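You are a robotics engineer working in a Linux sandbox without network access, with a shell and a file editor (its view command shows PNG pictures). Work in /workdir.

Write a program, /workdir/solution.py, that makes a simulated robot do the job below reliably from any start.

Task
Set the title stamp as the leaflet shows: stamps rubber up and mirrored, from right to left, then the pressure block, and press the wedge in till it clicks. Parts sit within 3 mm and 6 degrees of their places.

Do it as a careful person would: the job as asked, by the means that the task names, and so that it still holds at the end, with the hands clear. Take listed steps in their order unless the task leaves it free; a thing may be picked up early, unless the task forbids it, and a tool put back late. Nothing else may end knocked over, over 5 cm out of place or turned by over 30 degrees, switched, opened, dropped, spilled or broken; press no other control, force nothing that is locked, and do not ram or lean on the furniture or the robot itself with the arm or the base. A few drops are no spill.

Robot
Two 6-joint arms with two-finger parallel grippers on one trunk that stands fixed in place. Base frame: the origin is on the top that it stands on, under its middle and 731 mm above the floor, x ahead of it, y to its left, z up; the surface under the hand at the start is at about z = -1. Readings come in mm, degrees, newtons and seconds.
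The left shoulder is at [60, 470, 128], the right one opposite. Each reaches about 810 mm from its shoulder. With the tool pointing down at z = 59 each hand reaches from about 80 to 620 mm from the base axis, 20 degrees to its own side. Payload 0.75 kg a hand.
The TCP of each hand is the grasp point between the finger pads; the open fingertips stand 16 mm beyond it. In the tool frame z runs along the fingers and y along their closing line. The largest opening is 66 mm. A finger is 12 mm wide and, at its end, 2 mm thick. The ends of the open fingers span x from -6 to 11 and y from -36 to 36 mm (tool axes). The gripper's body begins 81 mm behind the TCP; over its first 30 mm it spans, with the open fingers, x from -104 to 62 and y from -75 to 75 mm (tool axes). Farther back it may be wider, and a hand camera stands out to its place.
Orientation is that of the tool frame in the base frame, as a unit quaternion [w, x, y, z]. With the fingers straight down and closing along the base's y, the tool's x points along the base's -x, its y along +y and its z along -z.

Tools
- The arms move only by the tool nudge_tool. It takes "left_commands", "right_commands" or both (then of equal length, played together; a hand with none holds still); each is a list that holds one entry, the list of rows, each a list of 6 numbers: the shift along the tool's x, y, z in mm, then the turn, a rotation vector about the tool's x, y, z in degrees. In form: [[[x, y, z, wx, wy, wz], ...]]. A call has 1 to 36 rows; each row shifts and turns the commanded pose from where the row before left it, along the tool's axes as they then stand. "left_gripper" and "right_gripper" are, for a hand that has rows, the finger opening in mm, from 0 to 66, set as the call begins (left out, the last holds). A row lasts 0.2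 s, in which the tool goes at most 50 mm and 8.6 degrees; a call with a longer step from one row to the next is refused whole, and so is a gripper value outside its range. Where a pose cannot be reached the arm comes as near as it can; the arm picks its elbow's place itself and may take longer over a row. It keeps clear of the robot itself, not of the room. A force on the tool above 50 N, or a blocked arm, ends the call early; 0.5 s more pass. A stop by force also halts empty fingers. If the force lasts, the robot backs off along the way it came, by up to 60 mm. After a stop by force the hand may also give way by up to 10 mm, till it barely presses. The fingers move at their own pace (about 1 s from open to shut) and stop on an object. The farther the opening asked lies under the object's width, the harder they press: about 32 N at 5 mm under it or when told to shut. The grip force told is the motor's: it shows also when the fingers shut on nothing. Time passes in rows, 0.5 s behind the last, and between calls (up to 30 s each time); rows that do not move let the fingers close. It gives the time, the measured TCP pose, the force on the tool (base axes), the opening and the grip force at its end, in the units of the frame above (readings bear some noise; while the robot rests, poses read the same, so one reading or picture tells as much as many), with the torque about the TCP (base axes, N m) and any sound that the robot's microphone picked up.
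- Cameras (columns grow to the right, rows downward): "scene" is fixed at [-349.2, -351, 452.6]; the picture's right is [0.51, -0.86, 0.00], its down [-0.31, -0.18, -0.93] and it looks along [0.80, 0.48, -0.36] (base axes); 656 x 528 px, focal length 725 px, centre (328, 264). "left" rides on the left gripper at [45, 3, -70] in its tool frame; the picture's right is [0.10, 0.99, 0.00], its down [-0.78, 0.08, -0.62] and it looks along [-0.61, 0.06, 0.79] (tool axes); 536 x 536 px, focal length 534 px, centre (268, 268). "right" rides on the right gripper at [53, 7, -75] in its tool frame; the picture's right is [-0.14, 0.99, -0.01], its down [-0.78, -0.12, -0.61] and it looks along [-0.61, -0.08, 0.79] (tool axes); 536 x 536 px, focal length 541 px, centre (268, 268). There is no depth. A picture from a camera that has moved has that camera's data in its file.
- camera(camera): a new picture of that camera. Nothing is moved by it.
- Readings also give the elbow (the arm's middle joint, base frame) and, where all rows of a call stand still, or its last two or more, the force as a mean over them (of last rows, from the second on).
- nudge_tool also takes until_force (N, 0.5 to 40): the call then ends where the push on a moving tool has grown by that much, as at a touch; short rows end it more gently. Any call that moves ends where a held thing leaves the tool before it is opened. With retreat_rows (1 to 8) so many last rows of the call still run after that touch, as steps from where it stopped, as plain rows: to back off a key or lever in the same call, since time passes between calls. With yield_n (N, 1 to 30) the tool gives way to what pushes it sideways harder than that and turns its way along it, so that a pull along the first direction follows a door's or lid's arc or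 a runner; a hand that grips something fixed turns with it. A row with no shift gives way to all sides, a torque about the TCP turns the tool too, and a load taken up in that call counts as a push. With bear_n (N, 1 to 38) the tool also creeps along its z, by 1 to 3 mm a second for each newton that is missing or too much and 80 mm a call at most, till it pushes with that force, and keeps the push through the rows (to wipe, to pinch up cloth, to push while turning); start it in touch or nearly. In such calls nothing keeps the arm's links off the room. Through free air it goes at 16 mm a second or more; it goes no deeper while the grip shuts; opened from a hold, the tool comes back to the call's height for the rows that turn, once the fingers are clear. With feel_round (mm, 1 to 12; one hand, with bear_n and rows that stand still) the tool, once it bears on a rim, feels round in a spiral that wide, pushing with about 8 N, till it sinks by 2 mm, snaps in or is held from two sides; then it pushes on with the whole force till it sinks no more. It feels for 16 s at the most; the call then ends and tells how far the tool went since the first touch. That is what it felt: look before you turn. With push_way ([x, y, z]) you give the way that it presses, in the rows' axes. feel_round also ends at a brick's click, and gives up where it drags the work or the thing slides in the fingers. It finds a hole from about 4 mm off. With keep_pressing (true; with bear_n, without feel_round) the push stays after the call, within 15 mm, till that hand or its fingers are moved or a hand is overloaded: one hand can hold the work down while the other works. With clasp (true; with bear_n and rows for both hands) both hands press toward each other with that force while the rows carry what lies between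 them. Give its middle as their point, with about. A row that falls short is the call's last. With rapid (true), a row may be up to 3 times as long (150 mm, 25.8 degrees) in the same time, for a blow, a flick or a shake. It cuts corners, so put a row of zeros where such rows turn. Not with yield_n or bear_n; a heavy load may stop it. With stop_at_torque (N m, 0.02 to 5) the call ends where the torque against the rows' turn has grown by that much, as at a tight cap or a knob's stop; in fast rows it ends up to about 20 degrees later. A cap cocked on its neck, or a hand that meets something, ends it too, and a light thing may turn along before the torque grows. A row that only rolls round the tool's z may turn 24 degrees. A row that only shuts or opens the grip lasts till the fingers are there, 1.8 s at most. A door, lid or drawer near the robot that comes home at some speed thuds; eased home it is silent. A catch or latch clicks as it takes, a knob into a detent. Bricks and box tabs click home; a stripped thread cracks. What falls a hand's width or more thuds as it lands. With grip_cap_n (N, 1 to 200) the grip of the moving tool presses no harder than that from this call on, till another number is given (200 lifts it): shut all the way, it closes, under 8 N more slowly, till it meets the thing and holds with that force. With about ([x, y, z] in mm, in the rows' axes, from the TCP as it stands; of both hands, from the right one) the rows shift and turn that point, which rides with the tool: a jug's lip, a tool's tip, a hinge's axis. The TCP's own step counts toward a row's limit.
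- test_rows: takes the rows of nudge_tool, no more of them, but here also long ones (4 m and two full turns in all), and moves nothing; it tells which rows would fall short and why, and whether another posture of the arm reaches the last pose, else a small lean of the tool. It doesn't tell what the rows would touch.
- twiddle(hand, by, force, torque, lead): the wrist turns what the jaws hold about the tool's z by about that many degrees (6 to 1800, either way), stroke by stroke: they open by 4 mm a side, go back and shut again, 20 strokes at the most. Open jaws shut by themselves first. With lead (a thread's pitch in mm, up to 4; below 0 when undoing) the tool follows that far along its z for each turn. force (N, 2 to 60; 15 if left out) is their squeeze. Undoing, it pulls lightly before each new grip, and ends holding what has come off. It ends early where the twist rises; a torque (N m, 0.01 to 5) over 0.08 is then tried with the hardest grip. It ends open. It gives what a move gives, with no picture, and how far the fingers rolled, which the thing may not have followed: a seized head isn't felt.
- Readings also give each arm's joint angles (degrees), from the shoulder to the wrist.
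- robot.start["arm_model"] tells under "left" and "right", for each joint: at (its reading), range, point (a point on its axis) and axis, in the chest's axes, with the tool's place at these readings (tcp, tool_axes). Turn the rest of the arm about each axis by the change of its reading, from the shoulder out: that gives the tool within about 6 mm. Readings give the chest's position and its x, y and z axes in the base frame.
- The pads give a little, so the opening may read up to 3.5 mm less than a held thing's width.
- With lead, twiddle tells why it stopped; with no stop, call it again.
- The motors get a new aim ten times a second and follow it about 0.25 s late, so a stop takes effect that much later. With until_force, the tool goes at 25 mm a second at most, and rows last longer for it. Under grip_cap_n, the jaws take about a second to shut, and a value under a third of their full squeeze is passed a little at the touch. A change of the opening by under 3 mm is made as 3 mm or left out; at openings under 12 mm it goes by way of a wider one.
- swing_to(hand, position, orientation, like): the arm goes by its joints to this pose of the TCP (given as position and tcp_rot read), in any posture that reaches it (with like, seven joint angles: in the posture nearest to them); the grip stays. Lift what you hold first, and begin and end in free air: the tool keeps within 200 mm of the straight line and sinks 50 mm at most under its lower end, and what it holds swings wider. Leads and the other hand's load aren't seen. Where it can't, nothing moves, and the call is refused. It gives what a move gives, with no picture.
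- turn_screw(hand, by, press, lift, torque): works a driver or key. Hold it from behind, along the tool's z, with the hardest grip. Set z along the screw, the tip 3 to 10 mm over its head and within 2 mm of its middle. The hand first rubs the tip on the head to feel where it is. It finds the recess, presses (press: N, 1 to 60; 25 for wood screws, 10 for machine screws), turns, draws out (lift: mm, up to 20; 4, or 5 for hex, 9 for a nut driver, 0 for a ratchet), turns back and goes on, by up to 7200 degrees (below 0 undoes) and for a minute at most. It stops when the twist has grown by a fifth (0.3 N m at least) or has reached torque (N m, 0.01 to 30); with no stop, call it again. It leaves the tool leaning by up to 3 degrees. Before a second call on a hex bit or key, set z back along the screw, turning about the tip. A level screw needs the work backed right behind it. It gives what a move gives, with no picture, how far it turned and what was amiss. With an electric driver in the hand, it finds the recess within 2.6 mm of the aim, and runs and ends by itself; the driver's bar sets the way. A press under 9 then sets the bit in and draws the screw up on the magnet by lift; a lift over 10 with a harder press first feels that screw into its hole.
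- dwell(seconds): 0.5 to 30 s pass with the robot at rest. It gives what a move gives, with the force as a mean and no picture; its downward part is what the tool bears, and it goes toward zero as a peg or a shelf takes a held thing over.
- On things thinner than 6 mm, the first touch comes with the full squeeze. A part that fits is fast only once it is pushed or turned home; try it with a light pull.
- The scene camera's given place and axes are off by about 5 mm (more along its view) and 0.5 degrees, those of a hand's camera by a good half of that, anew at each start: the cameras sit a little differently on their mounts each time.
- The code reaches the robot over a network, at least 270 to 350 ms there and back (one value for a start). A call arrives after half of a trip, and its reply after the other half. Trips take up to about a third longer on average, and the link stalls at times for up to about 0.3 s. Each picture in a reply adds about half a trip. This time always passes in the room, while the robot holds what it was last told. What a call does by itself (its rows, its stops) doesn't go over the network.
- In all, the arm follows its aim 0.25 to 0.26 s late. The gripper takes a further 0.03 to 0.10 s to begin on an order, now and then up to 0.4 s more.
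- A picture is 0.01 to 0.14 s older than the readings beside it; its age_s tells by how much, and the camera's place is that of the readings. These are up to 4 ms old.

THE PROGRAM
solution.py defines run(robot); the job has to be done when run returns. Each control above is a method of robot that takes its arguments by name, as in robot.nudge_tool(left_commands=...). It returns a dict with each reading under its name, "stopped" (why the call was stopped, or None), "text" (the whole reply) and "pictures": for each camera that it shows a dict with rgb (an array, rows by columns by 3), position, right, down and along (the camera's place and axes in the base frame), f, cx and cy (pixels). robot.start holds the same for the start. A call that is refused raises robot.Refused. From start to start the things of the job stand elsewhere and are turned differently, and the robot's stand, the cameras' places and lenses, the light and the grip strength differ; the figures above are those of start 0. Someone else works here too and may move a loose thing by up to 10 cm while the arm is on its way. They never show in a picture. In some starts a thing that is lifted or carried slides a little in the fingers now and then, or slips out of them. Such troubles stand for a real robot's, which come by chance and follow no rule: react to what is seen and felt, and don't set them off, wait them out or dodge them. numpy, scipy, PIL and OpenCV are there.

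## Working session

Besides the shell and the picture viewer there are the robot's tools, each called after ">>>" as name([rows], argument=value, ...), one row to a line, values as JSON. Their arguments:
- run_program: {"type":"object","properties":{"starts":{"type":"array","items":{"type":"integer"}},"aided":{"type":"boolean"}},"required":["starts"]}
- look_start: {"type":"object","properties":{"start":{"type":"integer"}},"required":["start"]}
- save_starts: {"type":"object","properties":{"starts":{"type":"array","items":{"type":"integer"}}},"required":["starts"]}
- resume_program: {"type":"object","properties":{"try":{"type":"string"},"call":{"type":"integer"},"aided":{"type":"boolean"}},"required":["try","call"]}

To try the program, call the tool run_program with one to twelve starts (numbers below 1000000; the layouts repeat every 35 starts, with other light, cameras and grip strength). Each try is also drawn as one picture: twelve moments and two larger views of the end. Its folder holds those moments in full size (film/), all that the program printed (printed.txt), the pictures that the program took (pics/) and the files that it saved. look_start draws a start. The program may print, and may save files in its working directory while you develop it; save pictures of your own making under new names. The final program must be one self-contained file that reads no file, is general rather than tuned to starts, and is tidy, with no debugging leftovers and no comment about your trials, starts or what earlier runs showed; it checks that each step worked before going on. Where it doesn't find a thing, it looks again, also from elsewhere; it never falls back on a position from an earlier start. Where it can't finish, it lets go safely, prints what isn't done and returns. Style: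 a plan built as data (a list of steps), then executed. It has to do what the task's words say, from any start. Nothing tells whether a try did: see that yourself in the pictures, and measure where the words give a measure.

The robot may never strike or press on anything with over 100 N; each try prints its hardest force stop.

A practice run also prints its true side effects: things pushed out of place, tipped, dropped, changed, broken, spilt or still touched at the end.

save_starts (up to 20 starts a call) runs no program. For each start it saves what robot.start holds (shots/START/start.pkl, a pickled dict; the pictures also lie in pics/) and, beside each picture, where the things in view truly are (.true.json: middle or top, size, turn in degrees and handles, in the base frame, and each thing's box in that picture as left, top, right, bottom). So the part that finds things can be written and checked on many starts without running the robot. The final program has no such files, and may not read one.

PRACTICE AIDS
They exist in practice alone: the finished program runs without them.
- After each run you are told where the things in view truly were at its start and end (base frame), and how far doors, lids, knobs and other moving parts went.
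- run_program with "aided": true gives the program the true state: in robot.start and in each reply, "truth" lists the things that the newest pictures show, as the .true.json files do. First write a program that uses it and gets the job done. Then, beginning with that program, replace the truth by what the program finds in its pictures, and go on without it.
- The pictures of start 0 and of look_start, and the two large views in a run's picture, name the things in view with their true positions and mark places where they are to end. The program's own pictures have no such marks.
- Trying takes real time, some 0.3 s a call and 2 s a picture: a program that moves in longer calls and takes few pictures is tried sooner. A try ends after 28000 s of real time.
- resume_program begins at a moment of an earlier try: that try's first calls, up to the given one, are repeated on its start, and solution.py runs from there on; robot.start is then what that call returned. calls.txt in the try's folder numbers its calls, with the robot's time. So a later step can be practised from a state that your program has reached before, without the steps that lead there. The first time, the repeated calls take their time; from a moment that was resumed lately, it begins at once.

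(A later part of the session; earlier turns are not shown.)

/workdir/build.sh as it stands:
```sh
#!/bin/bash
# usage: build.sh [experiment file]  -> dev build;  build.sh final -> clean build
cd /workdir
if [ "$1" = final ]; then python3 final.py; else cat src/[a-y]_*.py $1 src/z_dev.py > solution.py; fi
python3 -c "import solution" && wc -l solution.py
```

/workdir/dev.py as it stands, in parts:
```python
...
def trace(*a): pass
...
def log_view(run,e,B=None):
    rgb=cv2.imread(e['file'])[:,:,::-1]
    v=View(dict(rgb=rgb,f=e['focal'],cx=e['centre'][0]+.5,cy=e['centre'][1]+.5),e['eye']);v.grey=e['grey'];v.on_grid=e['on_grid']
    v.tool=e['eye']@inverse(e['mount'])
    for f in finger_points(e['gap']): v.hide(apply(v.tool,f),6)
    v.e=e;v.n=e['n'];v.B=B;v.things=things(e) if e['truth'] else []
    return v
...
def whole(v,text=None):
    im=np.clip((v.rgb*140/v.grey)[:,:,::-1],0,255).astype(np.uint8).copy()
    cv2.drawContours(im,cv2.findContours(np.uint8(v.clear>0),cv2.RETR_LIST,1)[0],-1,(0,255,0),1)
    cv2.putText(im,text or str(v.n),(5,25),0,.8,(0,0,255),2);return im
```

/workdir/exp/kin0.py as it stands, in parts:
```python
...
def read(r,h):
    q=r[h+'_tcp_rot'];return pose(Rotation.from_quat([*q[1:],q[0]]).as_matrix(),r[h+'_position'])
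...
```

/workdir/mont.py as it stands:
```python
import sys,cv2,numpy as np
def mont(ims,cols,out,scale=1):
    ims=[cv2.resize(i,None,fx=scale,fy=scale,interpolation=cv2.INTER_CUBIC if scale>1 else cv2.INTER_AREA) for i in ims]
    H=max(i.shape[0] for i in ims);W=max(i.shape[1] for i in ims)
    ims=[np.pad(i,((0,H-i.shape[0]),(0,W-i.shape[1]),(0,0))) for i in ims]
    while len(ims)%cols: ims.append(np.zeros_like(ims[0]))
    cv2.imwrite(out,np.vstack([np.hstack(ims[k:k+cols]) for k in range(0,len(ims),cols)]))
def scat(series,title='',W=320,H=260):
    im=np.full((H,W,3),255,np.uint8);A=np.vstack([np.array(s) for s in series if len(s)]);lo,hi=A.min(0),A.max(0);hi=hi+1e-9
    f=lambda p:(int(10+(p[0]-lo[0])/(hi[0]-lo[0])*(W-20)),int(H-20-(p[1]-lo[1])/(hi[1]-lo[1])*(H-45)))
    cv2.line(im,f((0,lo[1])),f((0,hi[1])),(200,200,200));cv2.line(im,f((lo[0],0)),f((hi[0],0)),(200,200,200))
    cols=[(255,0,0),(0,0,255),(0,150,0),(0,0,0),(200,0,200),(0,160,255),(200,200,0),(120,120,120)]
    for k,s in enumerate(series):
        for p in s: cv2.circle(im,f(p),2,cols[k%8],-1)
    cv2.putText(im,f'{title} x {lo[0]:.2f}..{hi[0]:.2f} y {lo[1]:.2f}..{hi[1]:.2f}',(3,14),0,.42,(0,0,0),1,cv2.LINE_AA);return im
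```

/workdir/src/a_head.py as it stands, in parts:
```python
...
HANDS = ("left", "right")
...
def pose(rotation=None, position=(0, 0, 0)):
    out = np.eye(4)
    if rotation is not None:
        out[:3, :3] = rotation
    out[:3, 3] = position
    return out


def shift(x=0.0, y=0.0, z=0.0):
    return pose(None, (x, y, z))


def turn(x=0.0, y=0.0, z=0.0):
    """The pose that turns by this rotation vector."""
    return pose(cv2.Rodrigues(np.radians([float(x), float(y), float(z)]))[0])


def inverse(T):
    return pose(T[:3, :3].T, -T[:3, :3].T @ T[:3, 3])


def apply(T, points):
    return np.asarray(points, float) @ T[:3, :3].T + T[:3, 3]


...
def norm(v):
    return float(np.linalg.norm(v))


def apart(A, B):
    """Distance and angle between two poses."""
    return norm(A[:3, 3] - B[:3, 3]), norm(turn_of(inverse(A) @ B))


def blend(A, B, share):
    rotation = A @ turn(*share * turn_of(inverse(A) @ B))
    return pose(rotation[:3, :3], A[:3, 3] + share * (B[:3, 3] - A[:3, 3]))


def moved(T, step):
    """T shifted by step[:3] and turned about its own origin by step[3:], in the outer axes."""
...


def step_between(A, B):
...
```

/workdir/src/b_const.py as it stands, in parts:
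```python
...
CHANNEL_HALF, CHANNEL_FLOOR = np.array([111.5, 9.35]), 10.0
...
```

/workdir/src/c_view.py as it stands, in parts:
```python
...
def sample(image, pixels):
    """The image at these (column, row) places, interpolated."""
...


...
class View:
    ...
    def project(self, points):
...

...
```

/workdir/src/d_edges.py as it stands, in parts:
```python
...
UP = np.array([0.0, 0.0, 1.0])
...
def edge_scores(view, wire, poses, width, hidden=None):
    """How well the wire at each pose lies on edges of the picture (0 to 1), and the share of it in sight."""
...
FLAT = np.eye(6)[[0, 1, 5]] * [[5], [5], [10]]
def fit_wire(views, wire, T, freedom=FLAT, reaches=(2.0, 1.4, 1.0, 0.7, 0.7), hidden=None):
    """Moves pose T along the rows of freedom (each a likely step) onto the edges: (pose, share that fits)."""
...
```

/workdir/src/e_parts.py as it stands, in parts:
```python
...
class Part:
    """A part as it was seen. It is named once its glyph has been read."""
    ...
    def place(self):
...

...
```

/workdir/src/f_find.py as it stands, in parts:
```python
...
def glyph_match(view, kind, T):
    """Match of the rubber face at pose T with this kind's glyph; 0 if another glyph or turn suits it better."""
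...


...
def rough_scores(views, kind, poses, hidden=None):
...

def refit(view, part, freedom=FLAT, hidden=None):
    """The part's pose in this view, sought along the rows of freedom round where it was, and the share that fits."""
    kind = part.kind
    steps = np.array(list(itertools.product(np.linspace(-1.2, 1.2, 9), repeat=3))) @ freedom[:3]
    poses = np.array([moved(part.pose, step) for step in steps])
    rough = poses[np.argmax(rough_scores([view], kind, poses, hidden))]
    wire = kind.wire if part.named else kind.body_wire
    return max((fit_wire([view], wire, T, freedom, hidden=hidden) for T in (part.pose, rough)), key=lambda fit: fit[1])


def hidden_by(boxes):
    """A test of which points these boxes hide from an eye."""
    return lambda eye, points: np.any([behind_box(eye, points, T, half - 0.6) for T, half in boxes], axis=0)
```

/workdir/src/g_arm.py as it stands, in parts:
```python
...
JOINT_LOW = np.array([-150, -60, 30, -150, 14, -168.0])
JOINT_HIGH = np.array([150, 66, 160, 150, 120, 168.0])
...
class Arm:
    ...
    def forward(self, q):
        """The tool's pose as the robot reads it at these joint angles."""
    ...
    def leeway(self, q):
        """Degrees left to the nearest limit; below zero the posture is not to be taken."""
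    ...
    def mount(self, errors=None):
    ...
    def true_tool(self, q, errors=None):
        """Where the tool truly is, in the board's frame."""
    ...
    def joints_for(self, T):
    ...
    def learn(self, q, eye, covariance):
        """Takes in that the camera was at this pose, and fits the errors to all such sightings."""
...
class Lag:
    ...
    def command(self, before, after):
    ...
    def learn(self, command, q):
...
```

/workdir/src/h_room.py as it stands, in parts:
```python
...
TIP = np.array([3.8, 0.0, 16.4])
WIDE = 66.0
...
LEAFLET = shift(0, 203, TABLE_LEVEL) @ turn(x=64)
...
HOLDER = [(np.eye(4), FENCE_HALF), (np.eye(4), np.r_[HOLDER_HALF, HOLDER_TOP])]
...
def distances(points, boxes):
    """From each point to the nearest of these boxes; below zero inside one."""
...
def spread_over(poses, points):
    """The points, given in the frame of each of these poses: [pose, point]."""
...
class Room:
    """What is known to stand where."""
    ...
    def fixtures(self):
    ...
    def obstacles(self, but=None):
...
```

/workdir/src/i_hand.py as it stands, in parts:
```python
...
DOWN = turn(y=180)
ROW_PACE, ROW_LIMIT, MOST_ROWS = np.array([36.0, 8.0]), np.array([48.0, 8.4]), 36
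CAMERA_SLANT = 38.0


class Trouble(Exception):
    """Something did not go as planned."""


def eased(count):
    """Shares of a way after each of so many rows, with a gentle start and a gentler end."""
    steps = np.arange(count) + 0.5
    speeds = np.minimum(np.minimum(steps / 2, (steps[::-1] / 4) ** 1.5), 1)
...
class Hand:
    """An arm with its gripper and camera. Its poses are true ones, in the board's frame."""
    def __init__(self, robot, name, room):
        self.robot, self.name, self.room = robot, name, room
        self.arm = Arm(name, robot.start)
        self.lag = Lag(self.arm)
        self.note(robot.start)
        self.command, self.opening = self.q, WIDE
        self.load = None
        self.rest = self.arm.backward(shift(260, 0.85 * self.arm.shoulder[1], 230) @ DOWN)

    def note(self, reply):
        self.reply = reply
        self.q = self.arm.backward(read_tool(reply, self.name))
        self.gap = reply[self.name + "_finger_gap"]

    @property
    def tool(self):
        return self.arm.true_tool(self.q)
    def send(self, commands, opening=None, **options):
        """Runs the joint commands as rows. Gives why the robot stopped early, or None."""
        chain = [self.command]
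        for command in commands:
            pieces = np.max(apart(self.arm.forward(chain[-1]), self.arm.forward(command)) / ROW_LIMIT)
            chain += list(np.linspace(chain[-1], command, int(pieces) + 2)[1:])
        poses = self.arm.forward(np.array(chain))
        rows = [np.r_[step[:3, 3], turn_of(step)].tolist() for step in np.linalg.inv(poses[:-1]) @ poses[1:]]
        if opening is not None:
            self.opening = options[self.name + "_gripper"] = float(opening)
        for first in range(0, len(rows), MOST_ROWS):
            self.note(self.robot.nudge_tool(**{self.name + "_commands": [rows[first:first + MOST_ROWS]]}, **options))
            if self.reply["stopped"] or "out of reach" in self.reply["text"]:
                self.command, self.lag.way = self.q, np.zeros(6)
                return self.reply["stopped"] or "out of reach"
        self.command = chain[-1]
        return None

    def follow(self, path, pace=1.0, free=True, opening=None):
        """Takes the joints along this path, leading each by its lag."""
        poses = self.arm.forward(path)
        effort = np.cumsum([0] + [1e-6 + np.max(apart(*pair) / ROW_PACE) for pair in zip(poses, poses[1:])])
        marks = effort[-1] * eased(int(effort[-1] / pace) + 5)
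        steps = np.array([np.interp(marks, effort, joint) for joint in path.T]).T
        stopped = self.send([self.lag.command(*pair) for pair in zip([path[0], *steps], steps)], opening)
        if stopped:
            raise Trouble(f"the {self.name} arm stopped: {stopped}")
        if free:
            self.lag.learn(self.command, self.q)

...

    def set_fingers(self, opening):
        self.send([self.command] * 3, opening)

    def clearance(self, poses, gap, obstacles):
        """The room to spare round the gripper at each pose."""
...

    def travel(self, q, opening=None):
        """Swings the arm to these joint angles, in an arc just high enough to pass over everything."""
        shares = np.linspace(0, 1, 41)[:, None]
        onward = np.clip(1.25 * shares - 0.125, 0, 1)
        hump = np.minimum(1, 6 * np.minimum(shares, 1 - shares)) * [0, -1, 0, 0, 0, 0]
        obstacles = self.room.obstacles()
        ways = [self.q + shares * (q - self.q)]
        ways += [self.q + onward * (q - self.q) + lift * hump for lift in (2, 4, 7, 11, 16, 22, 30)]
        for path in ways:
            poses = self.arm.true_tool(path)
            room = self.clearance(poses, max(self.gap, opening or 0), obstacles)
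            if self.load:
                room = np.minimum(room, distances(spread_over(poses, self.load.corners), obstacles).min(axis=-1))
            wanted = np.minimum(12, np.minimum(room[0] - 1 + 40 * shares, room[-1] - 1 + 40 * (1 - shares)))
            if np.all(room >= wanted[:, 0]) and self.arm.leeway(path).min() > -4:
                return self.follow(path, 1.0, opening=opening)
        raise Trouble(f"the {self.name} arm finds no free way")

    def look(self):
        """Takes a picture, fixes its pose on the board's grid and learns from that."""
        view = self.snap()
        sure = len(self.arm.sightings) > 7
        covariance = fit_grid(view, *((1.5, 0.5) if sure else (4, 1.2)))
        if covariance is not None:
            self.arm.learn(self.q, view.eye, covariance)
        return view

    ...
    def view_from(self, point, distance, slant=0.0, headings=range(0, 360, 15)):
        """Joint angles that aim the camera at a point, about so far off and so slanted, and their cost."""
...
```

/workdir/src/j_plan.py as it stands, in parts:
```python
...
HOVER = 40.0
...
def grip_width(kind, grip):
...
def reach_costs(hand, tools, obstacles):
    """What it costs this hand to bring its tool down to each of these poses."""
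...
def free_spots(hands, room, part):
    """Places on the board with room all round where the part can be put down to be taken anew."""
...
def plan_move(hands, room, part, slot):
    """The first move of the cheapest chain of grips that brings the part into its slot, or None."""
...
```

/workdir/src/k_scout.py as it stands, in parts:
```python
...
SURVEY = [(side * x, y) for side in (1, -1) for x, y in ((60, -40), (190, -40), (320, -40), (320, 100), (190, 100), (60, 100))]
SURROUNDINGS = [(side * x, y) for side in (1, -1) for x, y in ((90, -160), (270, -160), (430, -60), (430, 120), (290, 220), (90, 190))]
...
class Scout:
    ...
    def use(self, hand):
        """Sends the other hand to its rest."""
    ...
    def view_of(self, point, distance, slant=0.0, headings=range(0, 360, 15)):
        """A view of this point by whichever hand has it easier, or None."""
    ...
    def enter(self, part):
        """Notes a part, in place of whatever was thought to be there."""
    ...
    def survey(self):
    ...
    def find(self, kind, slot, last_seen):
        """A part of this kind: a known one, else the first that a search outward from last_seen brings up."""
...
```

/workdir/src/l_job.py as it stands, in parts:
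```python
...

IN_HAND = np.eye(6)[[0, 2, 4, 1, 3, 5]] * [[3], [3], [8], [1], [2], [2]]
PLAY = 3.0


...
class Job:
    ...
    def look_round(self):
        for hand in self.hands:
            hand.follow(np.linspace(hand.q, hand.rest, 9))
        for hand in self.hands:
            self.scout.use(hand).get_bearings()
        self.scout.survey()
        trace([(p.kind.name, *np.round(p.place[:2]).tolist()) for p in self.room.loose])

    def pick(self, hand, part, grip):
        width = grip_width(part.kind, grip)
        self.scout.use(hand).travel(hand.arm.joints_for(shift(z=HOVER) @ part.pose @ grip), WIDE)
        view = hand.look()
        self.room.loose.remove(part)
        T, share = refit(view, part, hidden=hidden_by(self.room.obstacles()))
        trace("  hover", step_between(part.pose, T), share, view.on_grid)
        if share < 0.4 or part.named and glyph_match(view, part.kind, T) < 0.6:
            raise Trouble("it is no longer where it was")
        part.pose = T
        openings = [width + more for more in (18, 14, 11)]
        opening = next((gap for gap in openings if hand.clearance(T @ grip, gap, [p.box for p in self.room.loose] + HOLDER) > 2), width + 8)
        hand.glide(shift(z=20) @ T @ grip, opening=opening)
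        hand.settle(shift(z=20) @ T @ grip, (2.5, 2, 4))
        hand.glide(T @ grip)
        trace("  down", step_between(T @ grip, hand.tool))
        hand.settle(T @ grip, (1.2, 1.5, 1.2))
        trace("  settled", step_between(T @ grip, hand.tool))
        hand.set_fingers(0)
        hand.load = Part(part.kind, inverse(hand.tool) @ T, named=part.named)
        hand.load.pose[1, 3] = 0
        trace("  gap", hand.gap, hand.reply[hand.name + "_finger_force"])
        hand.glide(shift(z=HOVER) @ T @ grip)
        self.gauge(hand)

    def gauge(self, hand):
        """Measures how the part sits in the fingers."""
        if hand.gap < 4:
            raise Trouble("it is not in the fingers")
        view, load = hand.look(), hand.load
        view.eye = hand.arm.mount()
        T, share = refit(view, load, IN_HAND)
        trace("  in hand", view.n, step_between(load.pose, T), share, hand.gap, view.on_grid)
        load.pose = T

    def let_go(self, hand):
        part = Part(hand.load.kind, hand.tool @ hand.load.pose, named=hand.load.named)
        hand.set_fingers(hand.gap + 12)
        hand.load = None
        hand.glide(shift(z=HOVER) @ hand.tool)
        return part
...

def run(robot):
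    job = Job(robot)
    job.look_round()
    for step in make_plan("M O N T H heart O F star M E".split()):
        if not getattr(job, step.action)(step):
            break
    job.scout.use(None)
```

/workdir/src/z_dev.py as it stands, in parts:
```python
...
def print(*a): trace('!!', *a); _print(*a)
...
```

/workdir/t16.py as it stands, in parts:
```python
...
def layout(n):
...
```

```bash
cd /workdir
python3 -c "
from dev import *
for s in (0,1,2):
    L=load(f'runs/011_start{s}');print([ (k,v) for e in L if e['kind']=='nudge_tool' and 'snap' in e['r']['text'] for k,v in e['r'].items() if 'hear' in k])
"; cat runs/011*/trace.txt | grep "^  down\|^  in \[" | sed 's/[][]/ /g' | awk '{print $1,$2,$3,$4}' | python3 -c "
import sys,numpy as np
R=[l.split() for l in sys.stdin]
for k in('down','in'):
    a=np.array([r[1:] for r in R if r[0]==k],float);print(k,np.percentile(a,[0,10,50,90,97],axis=0).round(1).T)
"
python3 - <<'E'
s=open('/workdir/src/i_hand.py').read()
a=s.index("    def follow(");b=s.index("    def set_fingers")
s=s[:a]+'''    def follow(self, path, pace=1.0, opening=None):
        """Takes the joints along this path, leading each by its lag."""
        poses = self.arm.forward(path)
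        effort = np.cumsum([0] + [1e-6 + np.max(apart(*pair) / ROW_PACE) for pair in zip(poses, poses[1:])])
        marks = effort[-1] * eased(int(effort[-1] / pace) + 5)
        steps = np.array([np.interp(marks, effort, joint) for joint in path.T]).T
        self.send([self.lag.command(*pair) for pair in zip([path[0], *steps], steps)], opening)

    def push(self, T, pace=0.2, opening=None):
        """Moves the tool straight towards this pose, where it may touch something; gives how far above it stays."""
        path = self.arm.joints_for(np.array([blend(self.tool, T, share) for share in np.linspace(0, 1, 8)]))
        if self.arm.leeway(path[-1]) < -6:
            raise Trouble(f"a place is beyond the {self.name} arm's reach")
        self.follow(path, pace, opening)
        return self.tool[2, 3] - T[2, 3]

    def glide(self, T, opening=None):
        """Moves the tool straight to this pose through free air."""
        if self.push(T, 0.4, opening) > 5:
            raise Blocked(f"the {self.name} hand is held up on its way down")
        self.lag.learn(self.command, self.q)

    def settle(self, T, tolerance, opening=None):
        """Glides till the fingertips or their load are within so many mm: across, along the closing line, upward."""
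        point = self.load.place if self.load else TIP
        axes = np.array([np.cross(T[:3, 1], UP), T[:3, 1], UP])
        for _ in range(6):
            self.glide(T, opening)
            if norm(axes @ (apply(self.tool, point) - apply(T, point)) / tolerance) < 1:
                break

    def rise(self, height):
        """Lifts the tool by so much, or by less at the edge of its reach."""
        for share in (1, 0.8, 0.6, 0.4, 0.2):
            above = shift(z=share * height) @ self.tool
            if self.arm.leeway(self.arm.joints_for(above)) > -5:
                self.push(above, 0.4)
                break

'''+s[b:]
s=s.replace('''class Trouble(Exception):
    """Something did not go as planned."""
''','''class Trouble(Exception):
    """Something did not go as planned."""


class Blocked(Trouble):
    """A hand or its load came down on something."""
''')
s=s.replace('"""Runs the joint commands as rows. Gives why the robot stopped early, or None."""','"""Runs these joint commands as rows of the tool."""')
s=s.replace('''                return self.reply["stopped"] or "out of reach"
        self.command = chain[-1]
        return None
''','''                raise Trouble(f"the {self.name} arm stopped: {self.reply['stopped'] or 'out of reach'}")
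        self.command = chain[-1]
''')
s=s.replace('''                return self.follow(path, 1.0, opening=opening)
''','''                self.follow(path, 1.0, opening)
                return self.lag.learn(self.command, self.q)
''')
open('/workdir/src/i_hand.py','w').write(s)

s=open('/workdir/src/f_find.py').read()
a=s.index("def refit(");b=s.index("def hidden_by")
s=s[:a]+'''def refit(view, part, freedom=FLAT, hidden=None):
    """The part as this view shows it, sought along the rows of freedom; its score is the share of edges that fit.

    It stays close to where it was unless a pose farther off fits clearly better."""
    kind = part.kind
    steps = np.array(list(itertools.product(np.linspace(-1.5, 1.5, 11), repeat=3))) @ freedom[:3]
    poses = np.array([moved(part.pose, step) for step in steps])
    wire = kind.wire if part.named else kind.body_wire
    near = fit_wire([view], wire, part.pose, freedom / 16, hidden=hidden)
    far = fit_wire([view], wire, poses[np.argmax(rough_scores([view], kind, poses, hidden))], freedom, hidden=hidden)
    T, share = far if far[1] > near[1] + 0.04 else near
    if edge_scores(view, wire, T[None], 1.5, hidden)[1] < 0.25 or part.named and glyph_match(view, kind, T) < 0.6:
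        share = 0.0
    trace("    refit", view.n, step_between(part.pose, near[0]), near[1], step_between(part.pose, far[0]), far[1], share)
    return Part(kind, T, share, part.named)


'''+s[b:]
open('/workdir/src/f_find.py','w').write(s)

s=open('/workdir/src/l_job.py').read()
s=s.replace('''IN_HAND = np.eye(6)[[0, 2, 4, 1, 3, 5]] * [[3], [3], [8], [1], [2], [2]]
PLAY = 3.0
''','''# How a part can shift and turn between two walls: in the fingers and in the holder.
IN_HAND = np.eye(6)[[0, 2, 4, 1, 3, 5]] * [[6], [6], [14], [4], [4], [4]]
IN_CHANNEL = np.eye(6)[[0, 2, 4, 1, 3, 5]] * [[4], [3], [6], [0.3], [1], [1]]
FITS = 0.45
PLAY = 3.0
ACROSS = [way + aside for way in (90, 270) for aside in (-30, -15, 0, 15, 30)]
PRESS_LIMIT = 42.0
''')
a=s.index("    def pick(");b=s.index("def run(robot)")
s=s[:a]+'''    def pick(self, hand, part, grip):
        """Takes the part by this grip and lifts it."""
        self.scout.use(hand).travel(hand.arm.joints_for(shift(z=HOVER) @ part.pose @ grip), WIDE)
        self.room.loose.remove(part)
        part = self.confirm(hand, part)
        tool, near = part.pose @ grip, HOLDER + [other.box for other in self.room.loose]
        openings = grip_width(part.kind, grip) + np.array([20, 16, 12, 8])
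        opening = next((gap for gap in openings if hand.clearance(tool, gap, near) > 2), openings[-1])
        hand.settle(shift(z=20) @ tool, (2.5, 2, 4), opening)
        part = self.confirm(hand, part)
        hand.settle(part.pose @ grip, (1.2, 1.5, 1.2))
        hand.set_fingers(0)
        if abs(hand.gap - grip_width(part.kind, grip) + 1.5) > 3:
            raise Trouble(f"the fingers shut to {hand.gap} mm")
        hand.load = Part(part.kind, inverse(hand.tool) @ part.pose, named=part.named)
        hand.load.pose[1, 3] = 0
        hand.rise(HOVER)
        self.gauge(hand)

    def confirm(self, hand, part):
        part = refit(hand.look(), part, hidden=hidden_by(self.room.obstacles()))
        if part.score < FITS:
            raise Trouble("it is no longer where it was")
        return part

    def gauge(self, hand):
        """Measures how the part sits in the fingers; gives the tool's pose in the part's frame."""
        if hand.gap < 4:
            raise Trouble("it has left the fingers")
        view = hand.look()
        view.eye = hand.arm.mount()
        load = refit(view, hand.load, IN_HAND)
        if load.score < FITS:
            raise Trouble("it sits askew in the fingers")
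        hand.load = load
        return inverse(load.pose)

    def let_go(self, hand):
        hand.set_fingers(min(hand.gap + 12, WIDE))
        hand.load = None
        hand.rise(HOVER)

    def put_down(self, hand, stop):
        hand.travel(hand.arm.joints_for(shift(z=HOVER) @ stop @ inverse(hand.load.pose)))
        tool = stop @ self.gauge(hand)
        hand.settle(shift(z=6) @ tool, (3, 3, 2))
        trace("  put", hand.push(shift(z=-1) @ tool))
        part = Part(hand.load.kind, shift(*(hand.tool - tool)[:2, 3]) @ stop, named=hand.load.named)
        self.let_go(hand)
        self.scout.enter(part)

    def insert(self, hand, slot):
        """Lowers the held part into the holder a little left of the row and slides it up to the row."""
        kind, row = hand.load.kind, self.room.row
        edge = row[-1].place[0] - row[-1].kind.half[0] if row else CHANNEL_HALF[0]
        beside = shift(x=min(edge - kind.half[0] - slot[0, 3], 0) - PLAY) @ slot
        entry = shift(x=max(kind.half[0] + 0.5 - CHANNEL_HALF[0] - beside[0, 3], 0)) @ beside
        hand.travel(hand.arm.joints_for(shift(z=HOVER) @ beside @ inverse(hand.load.pose)))
        for dodge in (shift(), shift(-1.5, 0.8), shift(1.2, -0.8)):
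            try:
                hand.settle(shift(z=34) @ beside @ self.gauge(hand), (1.5, 2, 3))
                hand.glide(shift(z=17) @ beside @ inverse(hand.load.pose))
                grip = self.gauge(hand)
                hand.settle(shift(z=16) @ dodge @ entry @ grip, (1.1, 0.7, 2))
                trace("  rim", step_between(entry, hand.tool @ hand.load.pose))
                short = hand.push(shift(z=0.5) @ dodge @ entry @ grip)
                trace("  in", step_between(entry, hand.tool @ hand.load.pose), hand.reply[hand.name + "_contact_force"])
                if short < 4:
                    break
            except Blocked as trouble:
                print(f"{kind.name}: {trouble}")
            hand.rise(slot[2, 3] + HOVER - apply(hand.tool, hand.load.place)[2])
        else:
            raise Trouble("it does not go into the holder")
        if kind.name != "wedge":
            hand.push(shift(x=2.5) @ slot @ grip)
            trace("  slid", step_between(slot, hand.tool @ hand.load.pose), hand.reply[hand.name + "_contact_force"])
        self.let_go(hand)

    def check_seat(self, kind, slot):
        """Looks at the slot from the side and adds the part to the row if it stands there."""
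        view = self.scout.view_of(slot[:3, 3], 150, 38, ACROSS)
        part = refit(view, Part(kind, slot, named=kind.is_stamp), IN_CHANNEL, hidden_by(self.room.obstacles()))
        if part.score < FITS:
            raise Trouble("it is not in its slot")
        if np.any(np.array(apart(slot, part.pose)) > (2.5, 5)):
            self.scout.enter(part)
            raise Trouble("it does not sit right")
        self.room.row.append(part)

    def recover(self, hand):
        """Brings the hand back into free air, with nothing in it."""
        if hand.gap < 4:
            hand.load = None
        if hand.load:
            hand.rise(HOVER)
            spot = free_spots(self.hands, self.room, None)[0]
            lowest = apply(hand.tool, hand.load.corners)[:, 2].min()
            tool = shift(*(spot - hand.tool[:3, 3])[:2], -lowest) @ hand.tool
            hand.travel(hand.arm.joints_for(shift(z=HOVER) @ tool))
            hand.push(tool)
        if hand.opening < WIDE:
            self.let_go(hand)

    def set(self, step):
        last_seen = step.slot[:3, 3]
        for _ in range(10):
            part = self.scout.find(step.kind, step.slot, last_seen)
            move = part and plan_move(self.hands, self.room, part, step.slot)
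            if not move:
                return False
            trace(step.kind.name, part.place, move.hand.name, move.goal[:3, 3], (part.pose @ move.grip)[:3, 2], (move.goal @ move.grip)[:3, 2], (move.goal @ move.grip)[:3, 0])
            try:
                self.pick(move.hand, part, move.grip)
                if not move.final:
                    self.put_down(move.hand, move.goal)
                    continue
                self.insert(move.hand, move.goal)
                self.check_seat(step.kind, move.goal)
                return True
            except Trouble as trouble:
                print(f"{step.kind.name}: {trouble}")
                self.recover(move.hand)
                last_seen = move.hand.tool[:3, 3]
        return False

    def press(self, step):
        wedge = self.room.row[-1]
        head = apply(wedge.pose, wedge.kind.half * UP)
        tools = np.array([shift(*head) @ turn(z=heading) @ DOWN @ turn(y=lean) @ shift(*-TIP)
                          for heading in range(0, 360, 15) for lean in range(-30, 31, 5)])
        costs = [reach_costs(hand, tools, self.room.fixtures()) + 0.2 * np.abs(tools[:, 0, 0]) for hand in self.hands]
        which, best = np.unravel_index(np.argmin(costs), np.shape(costs))
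        hand, tool = self.scout.use(self.hands[which]), tools[best]
        hand.travel(hand.arm.joints_for(shift(z=25) @ tool), 0)
        hand.settle(shift(z=5) @ tool, (1, 1, 2))
        unloaded, drift = hand.force, np.zeros(2)
        for depth in np.arange(0, 45, 2.5):
            hand.push(shift(*-drift, -depth) @ tool)
            drift = (apply(hand.tool, TIP) - head)[:2]
            trace("  press", depth, apply(hand.tool, TIP) - head, hand.force - unloaded)
            if hand.heard_click or (hand.force - unloaded)[2] > PRESS_LIMIT or norm(drift) > 4:
                break
        hand.rise(HOVER)
        return hand.heard_click


'''+s[b:]
s=s.replace("        self.scout.survey()\n","        self.scout.view_of((140, 222, 22), 200, 50, (75, 90, 105))\n        self.scout.survey()\n")
open('/workdir/src/l_job.py','w').write(s)
s=open('/workdir/src/i_hand.py').read()
s=s.replace('''        self.gap = reply[self.name + "_finger_gap"]
''','''        self.gap = reply[self.name + "_finger_gap"]
        self.force = np.array(reply[self.name + "_contact_force"])
        self.heard_click |= any(sound in reply["text"] for sound in ("snap", "click"))
''').replace("        self.note(robot.start)\n","        self.heard_click = False\n        self.note(robot.start)\n")
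open('/workdir/src/i_hand.py','w').write(s)
E
./build.sh; python3 -c "
import pickle;print(pickle.load(open('shots/0/start.pkl','rb')).keys())"
```

```text
[]
[]
[('heard', 'snap')]
down [[-1.7 -1.1 -0.1  0.8  1.2]
 [-1.5 -0.8  0.2  0.7  0.9]
 [-1.7 -0.5  0.7  1.5  3. ]]
in [[-1.1 -0.9 -0.   0.9  1.2]
 [-1.  -0.8 -0.   0.6  0.9]
 [ 0.3  0.9  1.6  2.7  3.8]]
1508 solution.py
dict_keys(['stopped', 'text', 'time', 'left_position', 'left_tcp_rot', 'left_contact_force', 'left_ft_torque', 'left_finger_gap', 'left_finger_force', 'left_joint angles', 'left_elbow', 'right_position', 'right_tcp_rot', 'right_contact_force', 'right_ft_torque', 'right_finger_gap', 'right_finger_force', 'right_joint angles', 'right_elbow', 'chest position', 'chest axes', 'pictures', 'arm_model'])
```

>>> run_program(starts=[3], aided=true)

```text
start 3: the program crashed; ended at 424 s after 190 calls; force stops 0; side effects: none; picture: runs/012_start3/film.png
truly, at the start (base frame, mm): letter stamp middle [300.0, 221.0, 24.0], turned 139.0 degrees; letter stamp middle [222.0, -253.0, 24.0], turned 50.0 degrees; letter stamp middle [178.0, 143.0, 24.0], turned -173.0 degrees; letter stamp middle [355.0, -316.0, 24.0], turned 163.0 degrees; letter stamp middle [274.0, 296.0, 24.0], turned -91.0 degrees; heart stamp middle [188.0, -110.0, 24.0], turned 36.0 degrees; letter stamp middle [332.0, 139.0, 24.0], turned 61.0 degrees; letter stamp middle [272.0, -307.0, 24.0], turned 177.0 degrees; star stamp middle [438.0, 42.0, 24.0], turned -35.0 degrees; letter stamp middle [294.0, -180.0, 24.0], turned -176.0 degrees; letter stamp middle [158.0, 215.0, 24.0], turned 104.0 degrees; pressure block middle [375.0, -8.0, 23.0], turned 151.0 degrees; locking wedge middle [422.0, -59.0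, 15.0], turned 163.0 degrees; spare peg middle [344.0, -245.0, 24.0], turned -98.0 degrees; stamp holder middle [278.0, -10.0, 21.0], turned -85.0 degrees; setting board middle [308.0, -7.0, 5.0], turned -85.0 degrees
truly, at the end (base frame, mm): letter stamp middle [287.0, -112.0, 34.0], turned -85.0 degrees; letter stamp middle [286.0, -94.0, 34.0], turned 95.0 degrees; letter stamp middle [284.0, -76.0, 34.0], turned -85.0 degrees; letter stamp middle [282.0, -58.0, 34.0], turned -85.0 degrees; letter stamp middle [189.0, -1.0, 54.0], turned -90.0 degrees; heart stamp middle [188.0, -110.0, 24.0], turned 36.0 degrees; letter stamp middle [332.0, 139.0, 24.0], turned 61.0 degrees; letter stamp middle [272.0, -307.0, 24.0], turned 177.0 degrees; star stamp middle [438.0, 42.0, 24.0], turned -35.0 degrees; letter stamp middle [189.0, -4.0, 24.0], turned -84.0 degrees; letter stamp middle [158.0, 215.0, 24.0], turned 104.0 degrees; pressure block middle [375.0, -8.0, 23.0], turned 151.0 degrees; locking wedge middle [422.0, -59.0, 15.0], turned 163.0 degrees; stamp holder middle [278.0, -10.0, 21.0], turned -85.0 degrees; setting board middle [308.0, -7.0, 5.0], turned -85.0 degrees; spare peg middle [344.0, -245.0, 24.0], turned -98.0 degrees
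M: it sits askew in the fingers
H: it sits askew in the fingers
H: it is no longer where it was
cpu 29 calls 190
Traceback (most recent call last):
  File "solution.py", line 1504, in run
    try: _run(rec)
         ~~~~^^^^^
  File "solution.py", line 1470, in run
    if not getattr(job, step.action)(step):
           ~~~~~~~~~~~~~~~~~~~~~~~~~^^^^^^
  File "solution.py", line 1426, in set
    part = self.scout.find(step.kind, step.slot, last_seen)
  File "solution.py", line 1266, in find
    view = self.view_of(np.r_[place, 0], 300, slant)
  File "solution.py", line 1201, in view_of
    return hand.look() if self.use(hand).aim(point, distance, slant, headings) else None
                          ~~~~~~~~~~~~~~~~~~^^^^^^^^^^^^^^^^^^^^^^^^^^^^^^^^^^
  File "solution.py", line 1053, in aim
    self.travel(q, WIDE)
    ~~~~~~~~~~~^^^^^^^^^
  File "solution.py", line 1019, in travel
    raise Trouble(f"the {self.name} arm finds no free way")
<run_path>.Trouble: the right arm finds no free way
```

```bash
cd /workdir; tail -n +13 runs/012_start3/trace.txt | cut -c1-170 | head -24;  tail -8 runs/012_start3/trace.txt | cut -c1-170
```

```text
M [171.14   1.36  14.5 ] right [102.5   0.   24.5] [ 0.  0. -1.] [-0.  0. -1.] [ 1. -0. -0.]
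    refit 49 [-0.04  0.37  0.    0.    0.   -0.1 ] 0.90 [-0.03  0.4   0.    0.    0.   -0.25] 0.89 0.90
    refit 51 [-0.06  0.03  0.    0.    0.   -0.28] 0.80 [-0.03  0.03  0.    0.    0.   -0.64] 0.83 0.80
    refit 55 [ 0.05  0.25  0.08 -0.04  0.25  0.05] 0.79 [ 0.03  0.23  0.16 -0.18  0.31  0.28] 0.78 0.79
    refit 57 [ 0.16  0.06 -0.02 -0.07  0.07  0.05] 0.72 [ 0.18  0.03 -0.01 -0.19  0.06  0.45] 0.65 0.72
    refit 60 [ 0.02  0.02 -0.08 -0.03  0.02  0.04] 0.75 [ 0.03 -0.03 -0.08 -0.08 -0.02  0.45] 0.74 0.00
!! M: it sits askew in the fingers
M [-228.36   40.86   14.5 ] left [102.5   0.   24.5] [-0.19 -0.18 -0.97] [ 0.26 -0.   -0.97] [ 0.97 -0.    0.26]
    refit 68 [ 0.27 -0.08  0.    0.    0.    0.11] 0.90 [ 0.3  -0.08  0.    0.    0.    0.37] 0.90 0.90
    refit 70 [0.05 0.02 0.   0.   0.   0.38] 0.85 [ 0.09 -0.01  0.    0.    0.    1.01] 0.88 0.85
    refit 76 [ 0.06 -0.03  0.08 -0.02  0.62 -0.01] 0.91 [-1.87 -0.1   9.36 -0.1  -5.77  0.43] 0.56 0.91
    refit 78 [-0.09 -0.03  0.12 -0.01  0.13 -0.  ] 0.93 [-3.36 -0.11  1.56  0.81 -9.55 -0.17] 0.89 0.93
    refit 82 [-0.05 -0.05  0.09  0.01  0.01 -0.02] 0.94 [-0.18 -0.02  0.37  0.15  0.1  -0.21] 0.95 0.94
  rim [-0.13 -0.19 14.9   0.05  0.13 -0.02]
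  in [ 0.03  0.37  0.13  0.1  -0.1   0.25] [-0.3, 2.0, 1.0]
  slid [ 0.36  1.25  0.66 -0.02  0.56 -0.02] [-6.9, 17.5, 1.9]
    refit 90 [ 0.16  0.    0.11 -0.01 -0.11 -0.  ] 0.63 [ 0.49  0.09  0.8   0.02 -0.69  0.04] 0.82 0.82
O [237.86 -76.78  14.5 ] right [84.5  0.  24.5] [-0.  0. -1.] [-0.  0. -1.] [ 1. -0. -0.]
    refit 92 [0.14 0.03 0.   0.   0.   0.28] 0.85 [ 0.05 -0.06  0.    0.    0.    1.84] 0.86 0.85
    refit 94 [0.06 0.04 0.   0.   0.   0.12] 0.85 [ 0.01 -0.02  0.    0.    0.    0.8 ] 0.81 0.85
    refit 98 [-0.24  0.26 -0.04 -0.02  0.13  0.07] 0.85 [-0.3   0.21  0.08  0.11  0.17  0.68] 0.86 0.85
    refit 100 [ 0.01  0.05 -0.02 -0.01  0.05  0.04] 0.75 [ 0.    0.02  0.01 -0.    0.05  0.43] 0.75 0.75
    refit 104 [ 0.12  0.06 -0.05  0.    0.29  0.02] 0.77 [  1.61  -0.28  -4.76  -0.81 -21.49   2.89] 0.46 0.77
  rim [-0.35  0.21 16.35  0.01 -0.12  0.09]
    refit 168 [ 0.1  -0.09 -0.22  0.05  0.11 -0.03] 0.76 [ 0.33 -0.09 -0.71 -0.19 -0.07 -0.69] 0.78 0.00
!! H: it sits askew in the fingers
H [-14.75 -89.8   14.5 ] right [30.5  0.  24.5] [-0.  0. -1.] [-0.  0. -1.] [ 1. -0. -0.]
    refit 178 [0.28 0.46 0.   0.   0.   0.08] 0.18 [1.64 1.67 0.   0.   0.   5.97] 0.50 0.00
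!! H: it is no longer where it was
noted H [-13.51 -94.68  14.5 ] 0.49
inspected H [-13.51 -88.37  14.5 ] [-0. -0. -1.] 0.35
!! cpu 29 calls 190
```

```bash
cd /workdir; python3 -c "
from dev import *
r='runs/012_start3';L=load(r);E={e['n']:e for e in L if e['kind']=='view'};print(list(E))
mont([whole(log_view(r,E[n])) for n in (list(E)[-0+8],list(E)[9],51,57,60,90,82,168)],4,'view/a.png',.65)"
```

```text
[4, 6, 8, 10, 13, 15, 17, 19, 21, 23, 25, 27, 29, 31, 33, 35, 38, 40, 42, 44, 46, 49, 51, 55, 57, 60, 68, 70, 76, 78, 82, 90, 92, 94, 98, 100, 104, 111, 114, 116, 120, 122, 125, 134, 136, 139, 143, 145, 150, 157, 160, 162, 166, 168, 176, 178, 181, 183, 185, 188, 190]
```

View /workdir/view/a.png

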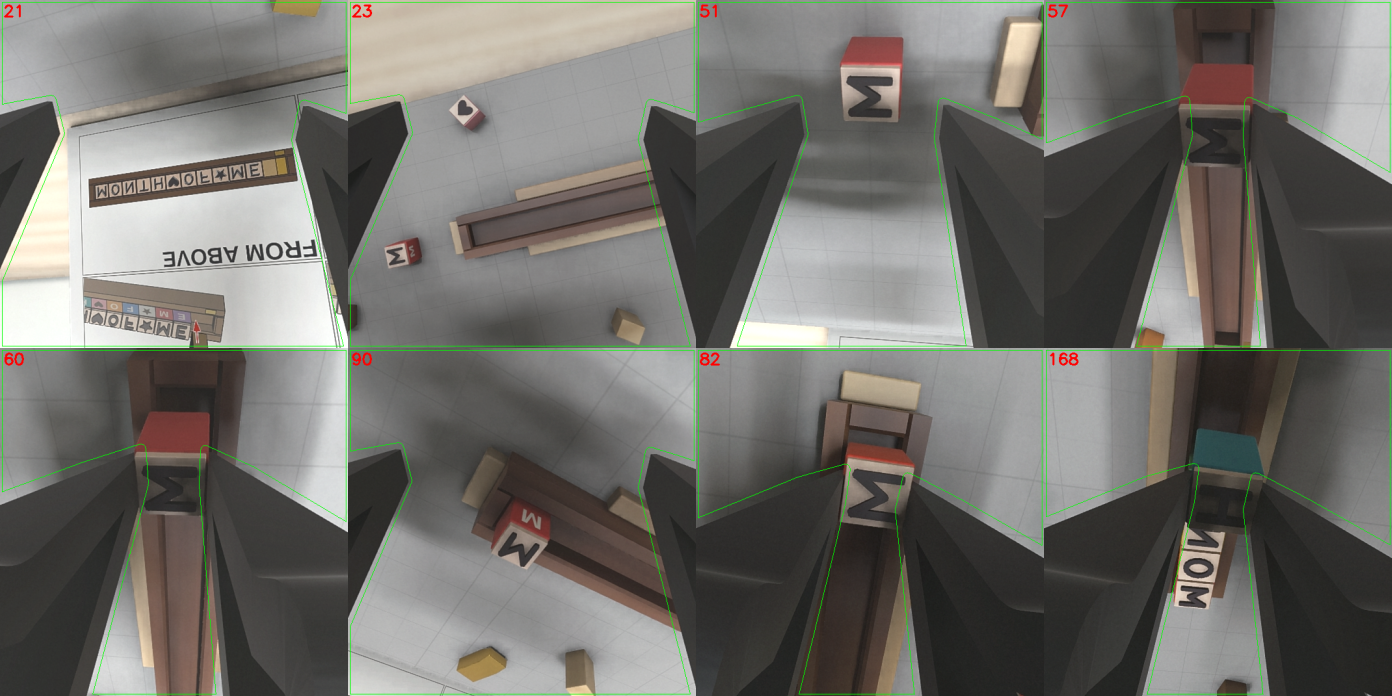

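```bash
cd /workdir; python3 - <<'E'
s=open('/workdir/src/i_hand.py').read()
a=s.index("    def travel(");b=s.index("    def look(")
s=s[:a]+'''    def ways_to(self, q):
        """Joint paths to q: the straight one, then ever higher arcs, with the hand turned upright on the way or not."""
        yield self.q + WAY * (q - self.q)
        level = self.q + np.clip(1.25 * WAY - 0.125, 0, 1) * (q - self.q)
        hump = np.minimum(1, 6 * np.minimum(WAY, 1 - WAY))
        for lift, raised in itertools.product((2, 4, 7, 11, 16, 22, 30), RAISING):
            yield np.clip(level + lift * hump * raised, JOINT_LOW - 6, JOINT_HIGH + 6)

    def travel(self, q, opening=None):
        """Swings the arm to these joint angles, in an arc just high enough to pass over everything."""
        obstacles = self.room.obstacles()
        rising = 40 * np.minimum(WAY, 1 - WAY)[:, 0]
        for wanted in (12, 4):
            for path in self.ways_to(q):
                poses = self.arm.true_tool(path)
                room = self.clearance(poses, max(self.gap, opening or 0), obstacles)
                if self.load:
                    room = np.minimum(room, distances(spread_over(poses, self.load.corners), obstacles).min(axis=-1))
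                at_ends = np.where(WAY[:, 0] < 0.5, room[0], room[-1])
                if np.all(room >= np.minimum(wanted, at_ends - 1 + rising)) and self.arm.leeway(path).min() > -7:
                    self.follow(path, 1.0, opening)
                    return self.lag.learn(self.command, self.q)
        raise Trouble(f"the {self.name} arm finds no free way")

'''+s[b:]
s=s.replace(''': the straight one, then ever higher arcs, with the hand turned upright on the way or not."""''',''': the straight one, then ever higher arcs."""''')
s=s.replace("CAMERA_SLANT = 38.0\n","CAMERA_SLANT = 38.0\nWAY = np.linspace(0, 1, 61)[:, None]\nRAISING = np.array([[0, -1, 0, 0, 1, 0], [0, -0.7, -0.7, 0, 1, 0], [0, -1.4, 0.7, 0, 0, 0]])\n")
open('/workdir/src/i_hand.py','w').write(s)
E
cat > t17.py <<'E'
from t16 import *
rng=np.random.default_rng(0);bad=0;n=0;none=0;Q=[];t0=time.time()
for s in range(0,35,3):
    B,P=layout(s);room=Room();room.loose=P;hands=[Hand(R(s),h,room) for h in HANDS]
    for h in hands:
        h.arm.rough_base=inverse(B);h.q=h.rest
        def follow(path,pace,opening,h=h): h.q=h.command=path[-1];Q.append(path)
        h.follow=follow
    for i in range(60):
        k=rng.integers(3)
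        a=((*(SURVEY+SURROUNDINGS)[rng.integers(24)],0),300,rng.choice([0,25]),range(0,360,15)) if k==0 else (P[rng.integers(len(P))].place,150,38,rng.choice([330,90,210])+np.arange(-30,31,15))
        h=min(hands,key=lambda h:h.view_from(np.array(a[0],float),*a[1:])[1]);q,c=h.view_from(np.array(a[0],float),*a[1:])
        if c==np.inf: none+=1;print('none',s,a[0],a[1]);continue
        if rng.random()<.2:q=h.rest
        n+=1
        try:h.travel(q,66)
        except Trouble: bad+=1;print(s,h.name,h.q,q,h.tool[:3,3],h.arm.true_tool(q)[:3,3]);h.q=q
Q=np.vstack(Q);print(n,bad,none,(time.time()-t0)/n,Q.min(0),Q.max(0));print(R(0).start['arm_model']['left']['range'])
E
python3 t17.py
```

```text
720 0 0 0.018098426858584087 [-102.17  -54.01   34.06  -38.78   32.62 -165.82] [106.54  53.61 145.47  38.57 117.58 164.65]
[[-175.0, 175.0], [-104.0, 70.0], [0.0, 0.0], [2.0, 178.0], [-175.0, 175.0], [-105.0, 126.0], [-175.0, 175.0]]
```

```bash
cd /workdir; python3 -c "
from dev import *
r='runs/012_start3';L=load(r)
for e in L:
    if e['kind']=='view' and e['n']>178: print(e['n'],e['h'],e['q'],e['tool'][:3,3],e['tool'][:3,2])
E={e['n']:e for e in L if e['kind']=='view'};v=log_view(r,E[21])
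g=np.stack(np.meshgrid(np.arange(40,230,.2),np.arange(110,0,-.2),[0.]),-1)[:,:,0]
im=sample(v.rgb,v.project(apply(LEAFLET,g)))[:,:,::-1].astype(np.uint8).copy()
for x in range(40,230,20): cv2.putText(im,str(x),(int((x-40)*5),540),0,.4,(0,0,255));cv2.line(im,(int((x-40)*5),500),(int((x-40)*5),550),(0,0,255))
for y in range(0,110,10): cv2.putText(im,str(y),(0,int((110-y)*5)),0,.4,(0,0,255))
cv2.imwrite('view/a.png',im)"
```

```text
181 left [-59.44  33.99  48.67 -35.76 102.42 -84.99] [ -6.11 -64.09 213.93] [ 0.16 -0.59 -0.79]
183 left [-52.77  30.37  54.92 -35.31 104.41 -77.97] [-45.78 -20.32 214.62] [ 0.16 -0.59 -0.79]
185 left [-76.35  23.77  85.7    2.37  69.96   9.58] [-46.78 -98.05  69.25] [ 0.    0.01 -1.  ]
188 right [ 80.04  31.28  74.46  -2.58  75.93 105.5 ] [ -35.97 -127.9    66.37] [ 0.    0.01 -1.  ]
190 right [ 74.08  21.83  89.86  -2.18  69.8  -20.62] [ 25.82 -98.25  67.07] [-0.    0.01 -1.  ]
```

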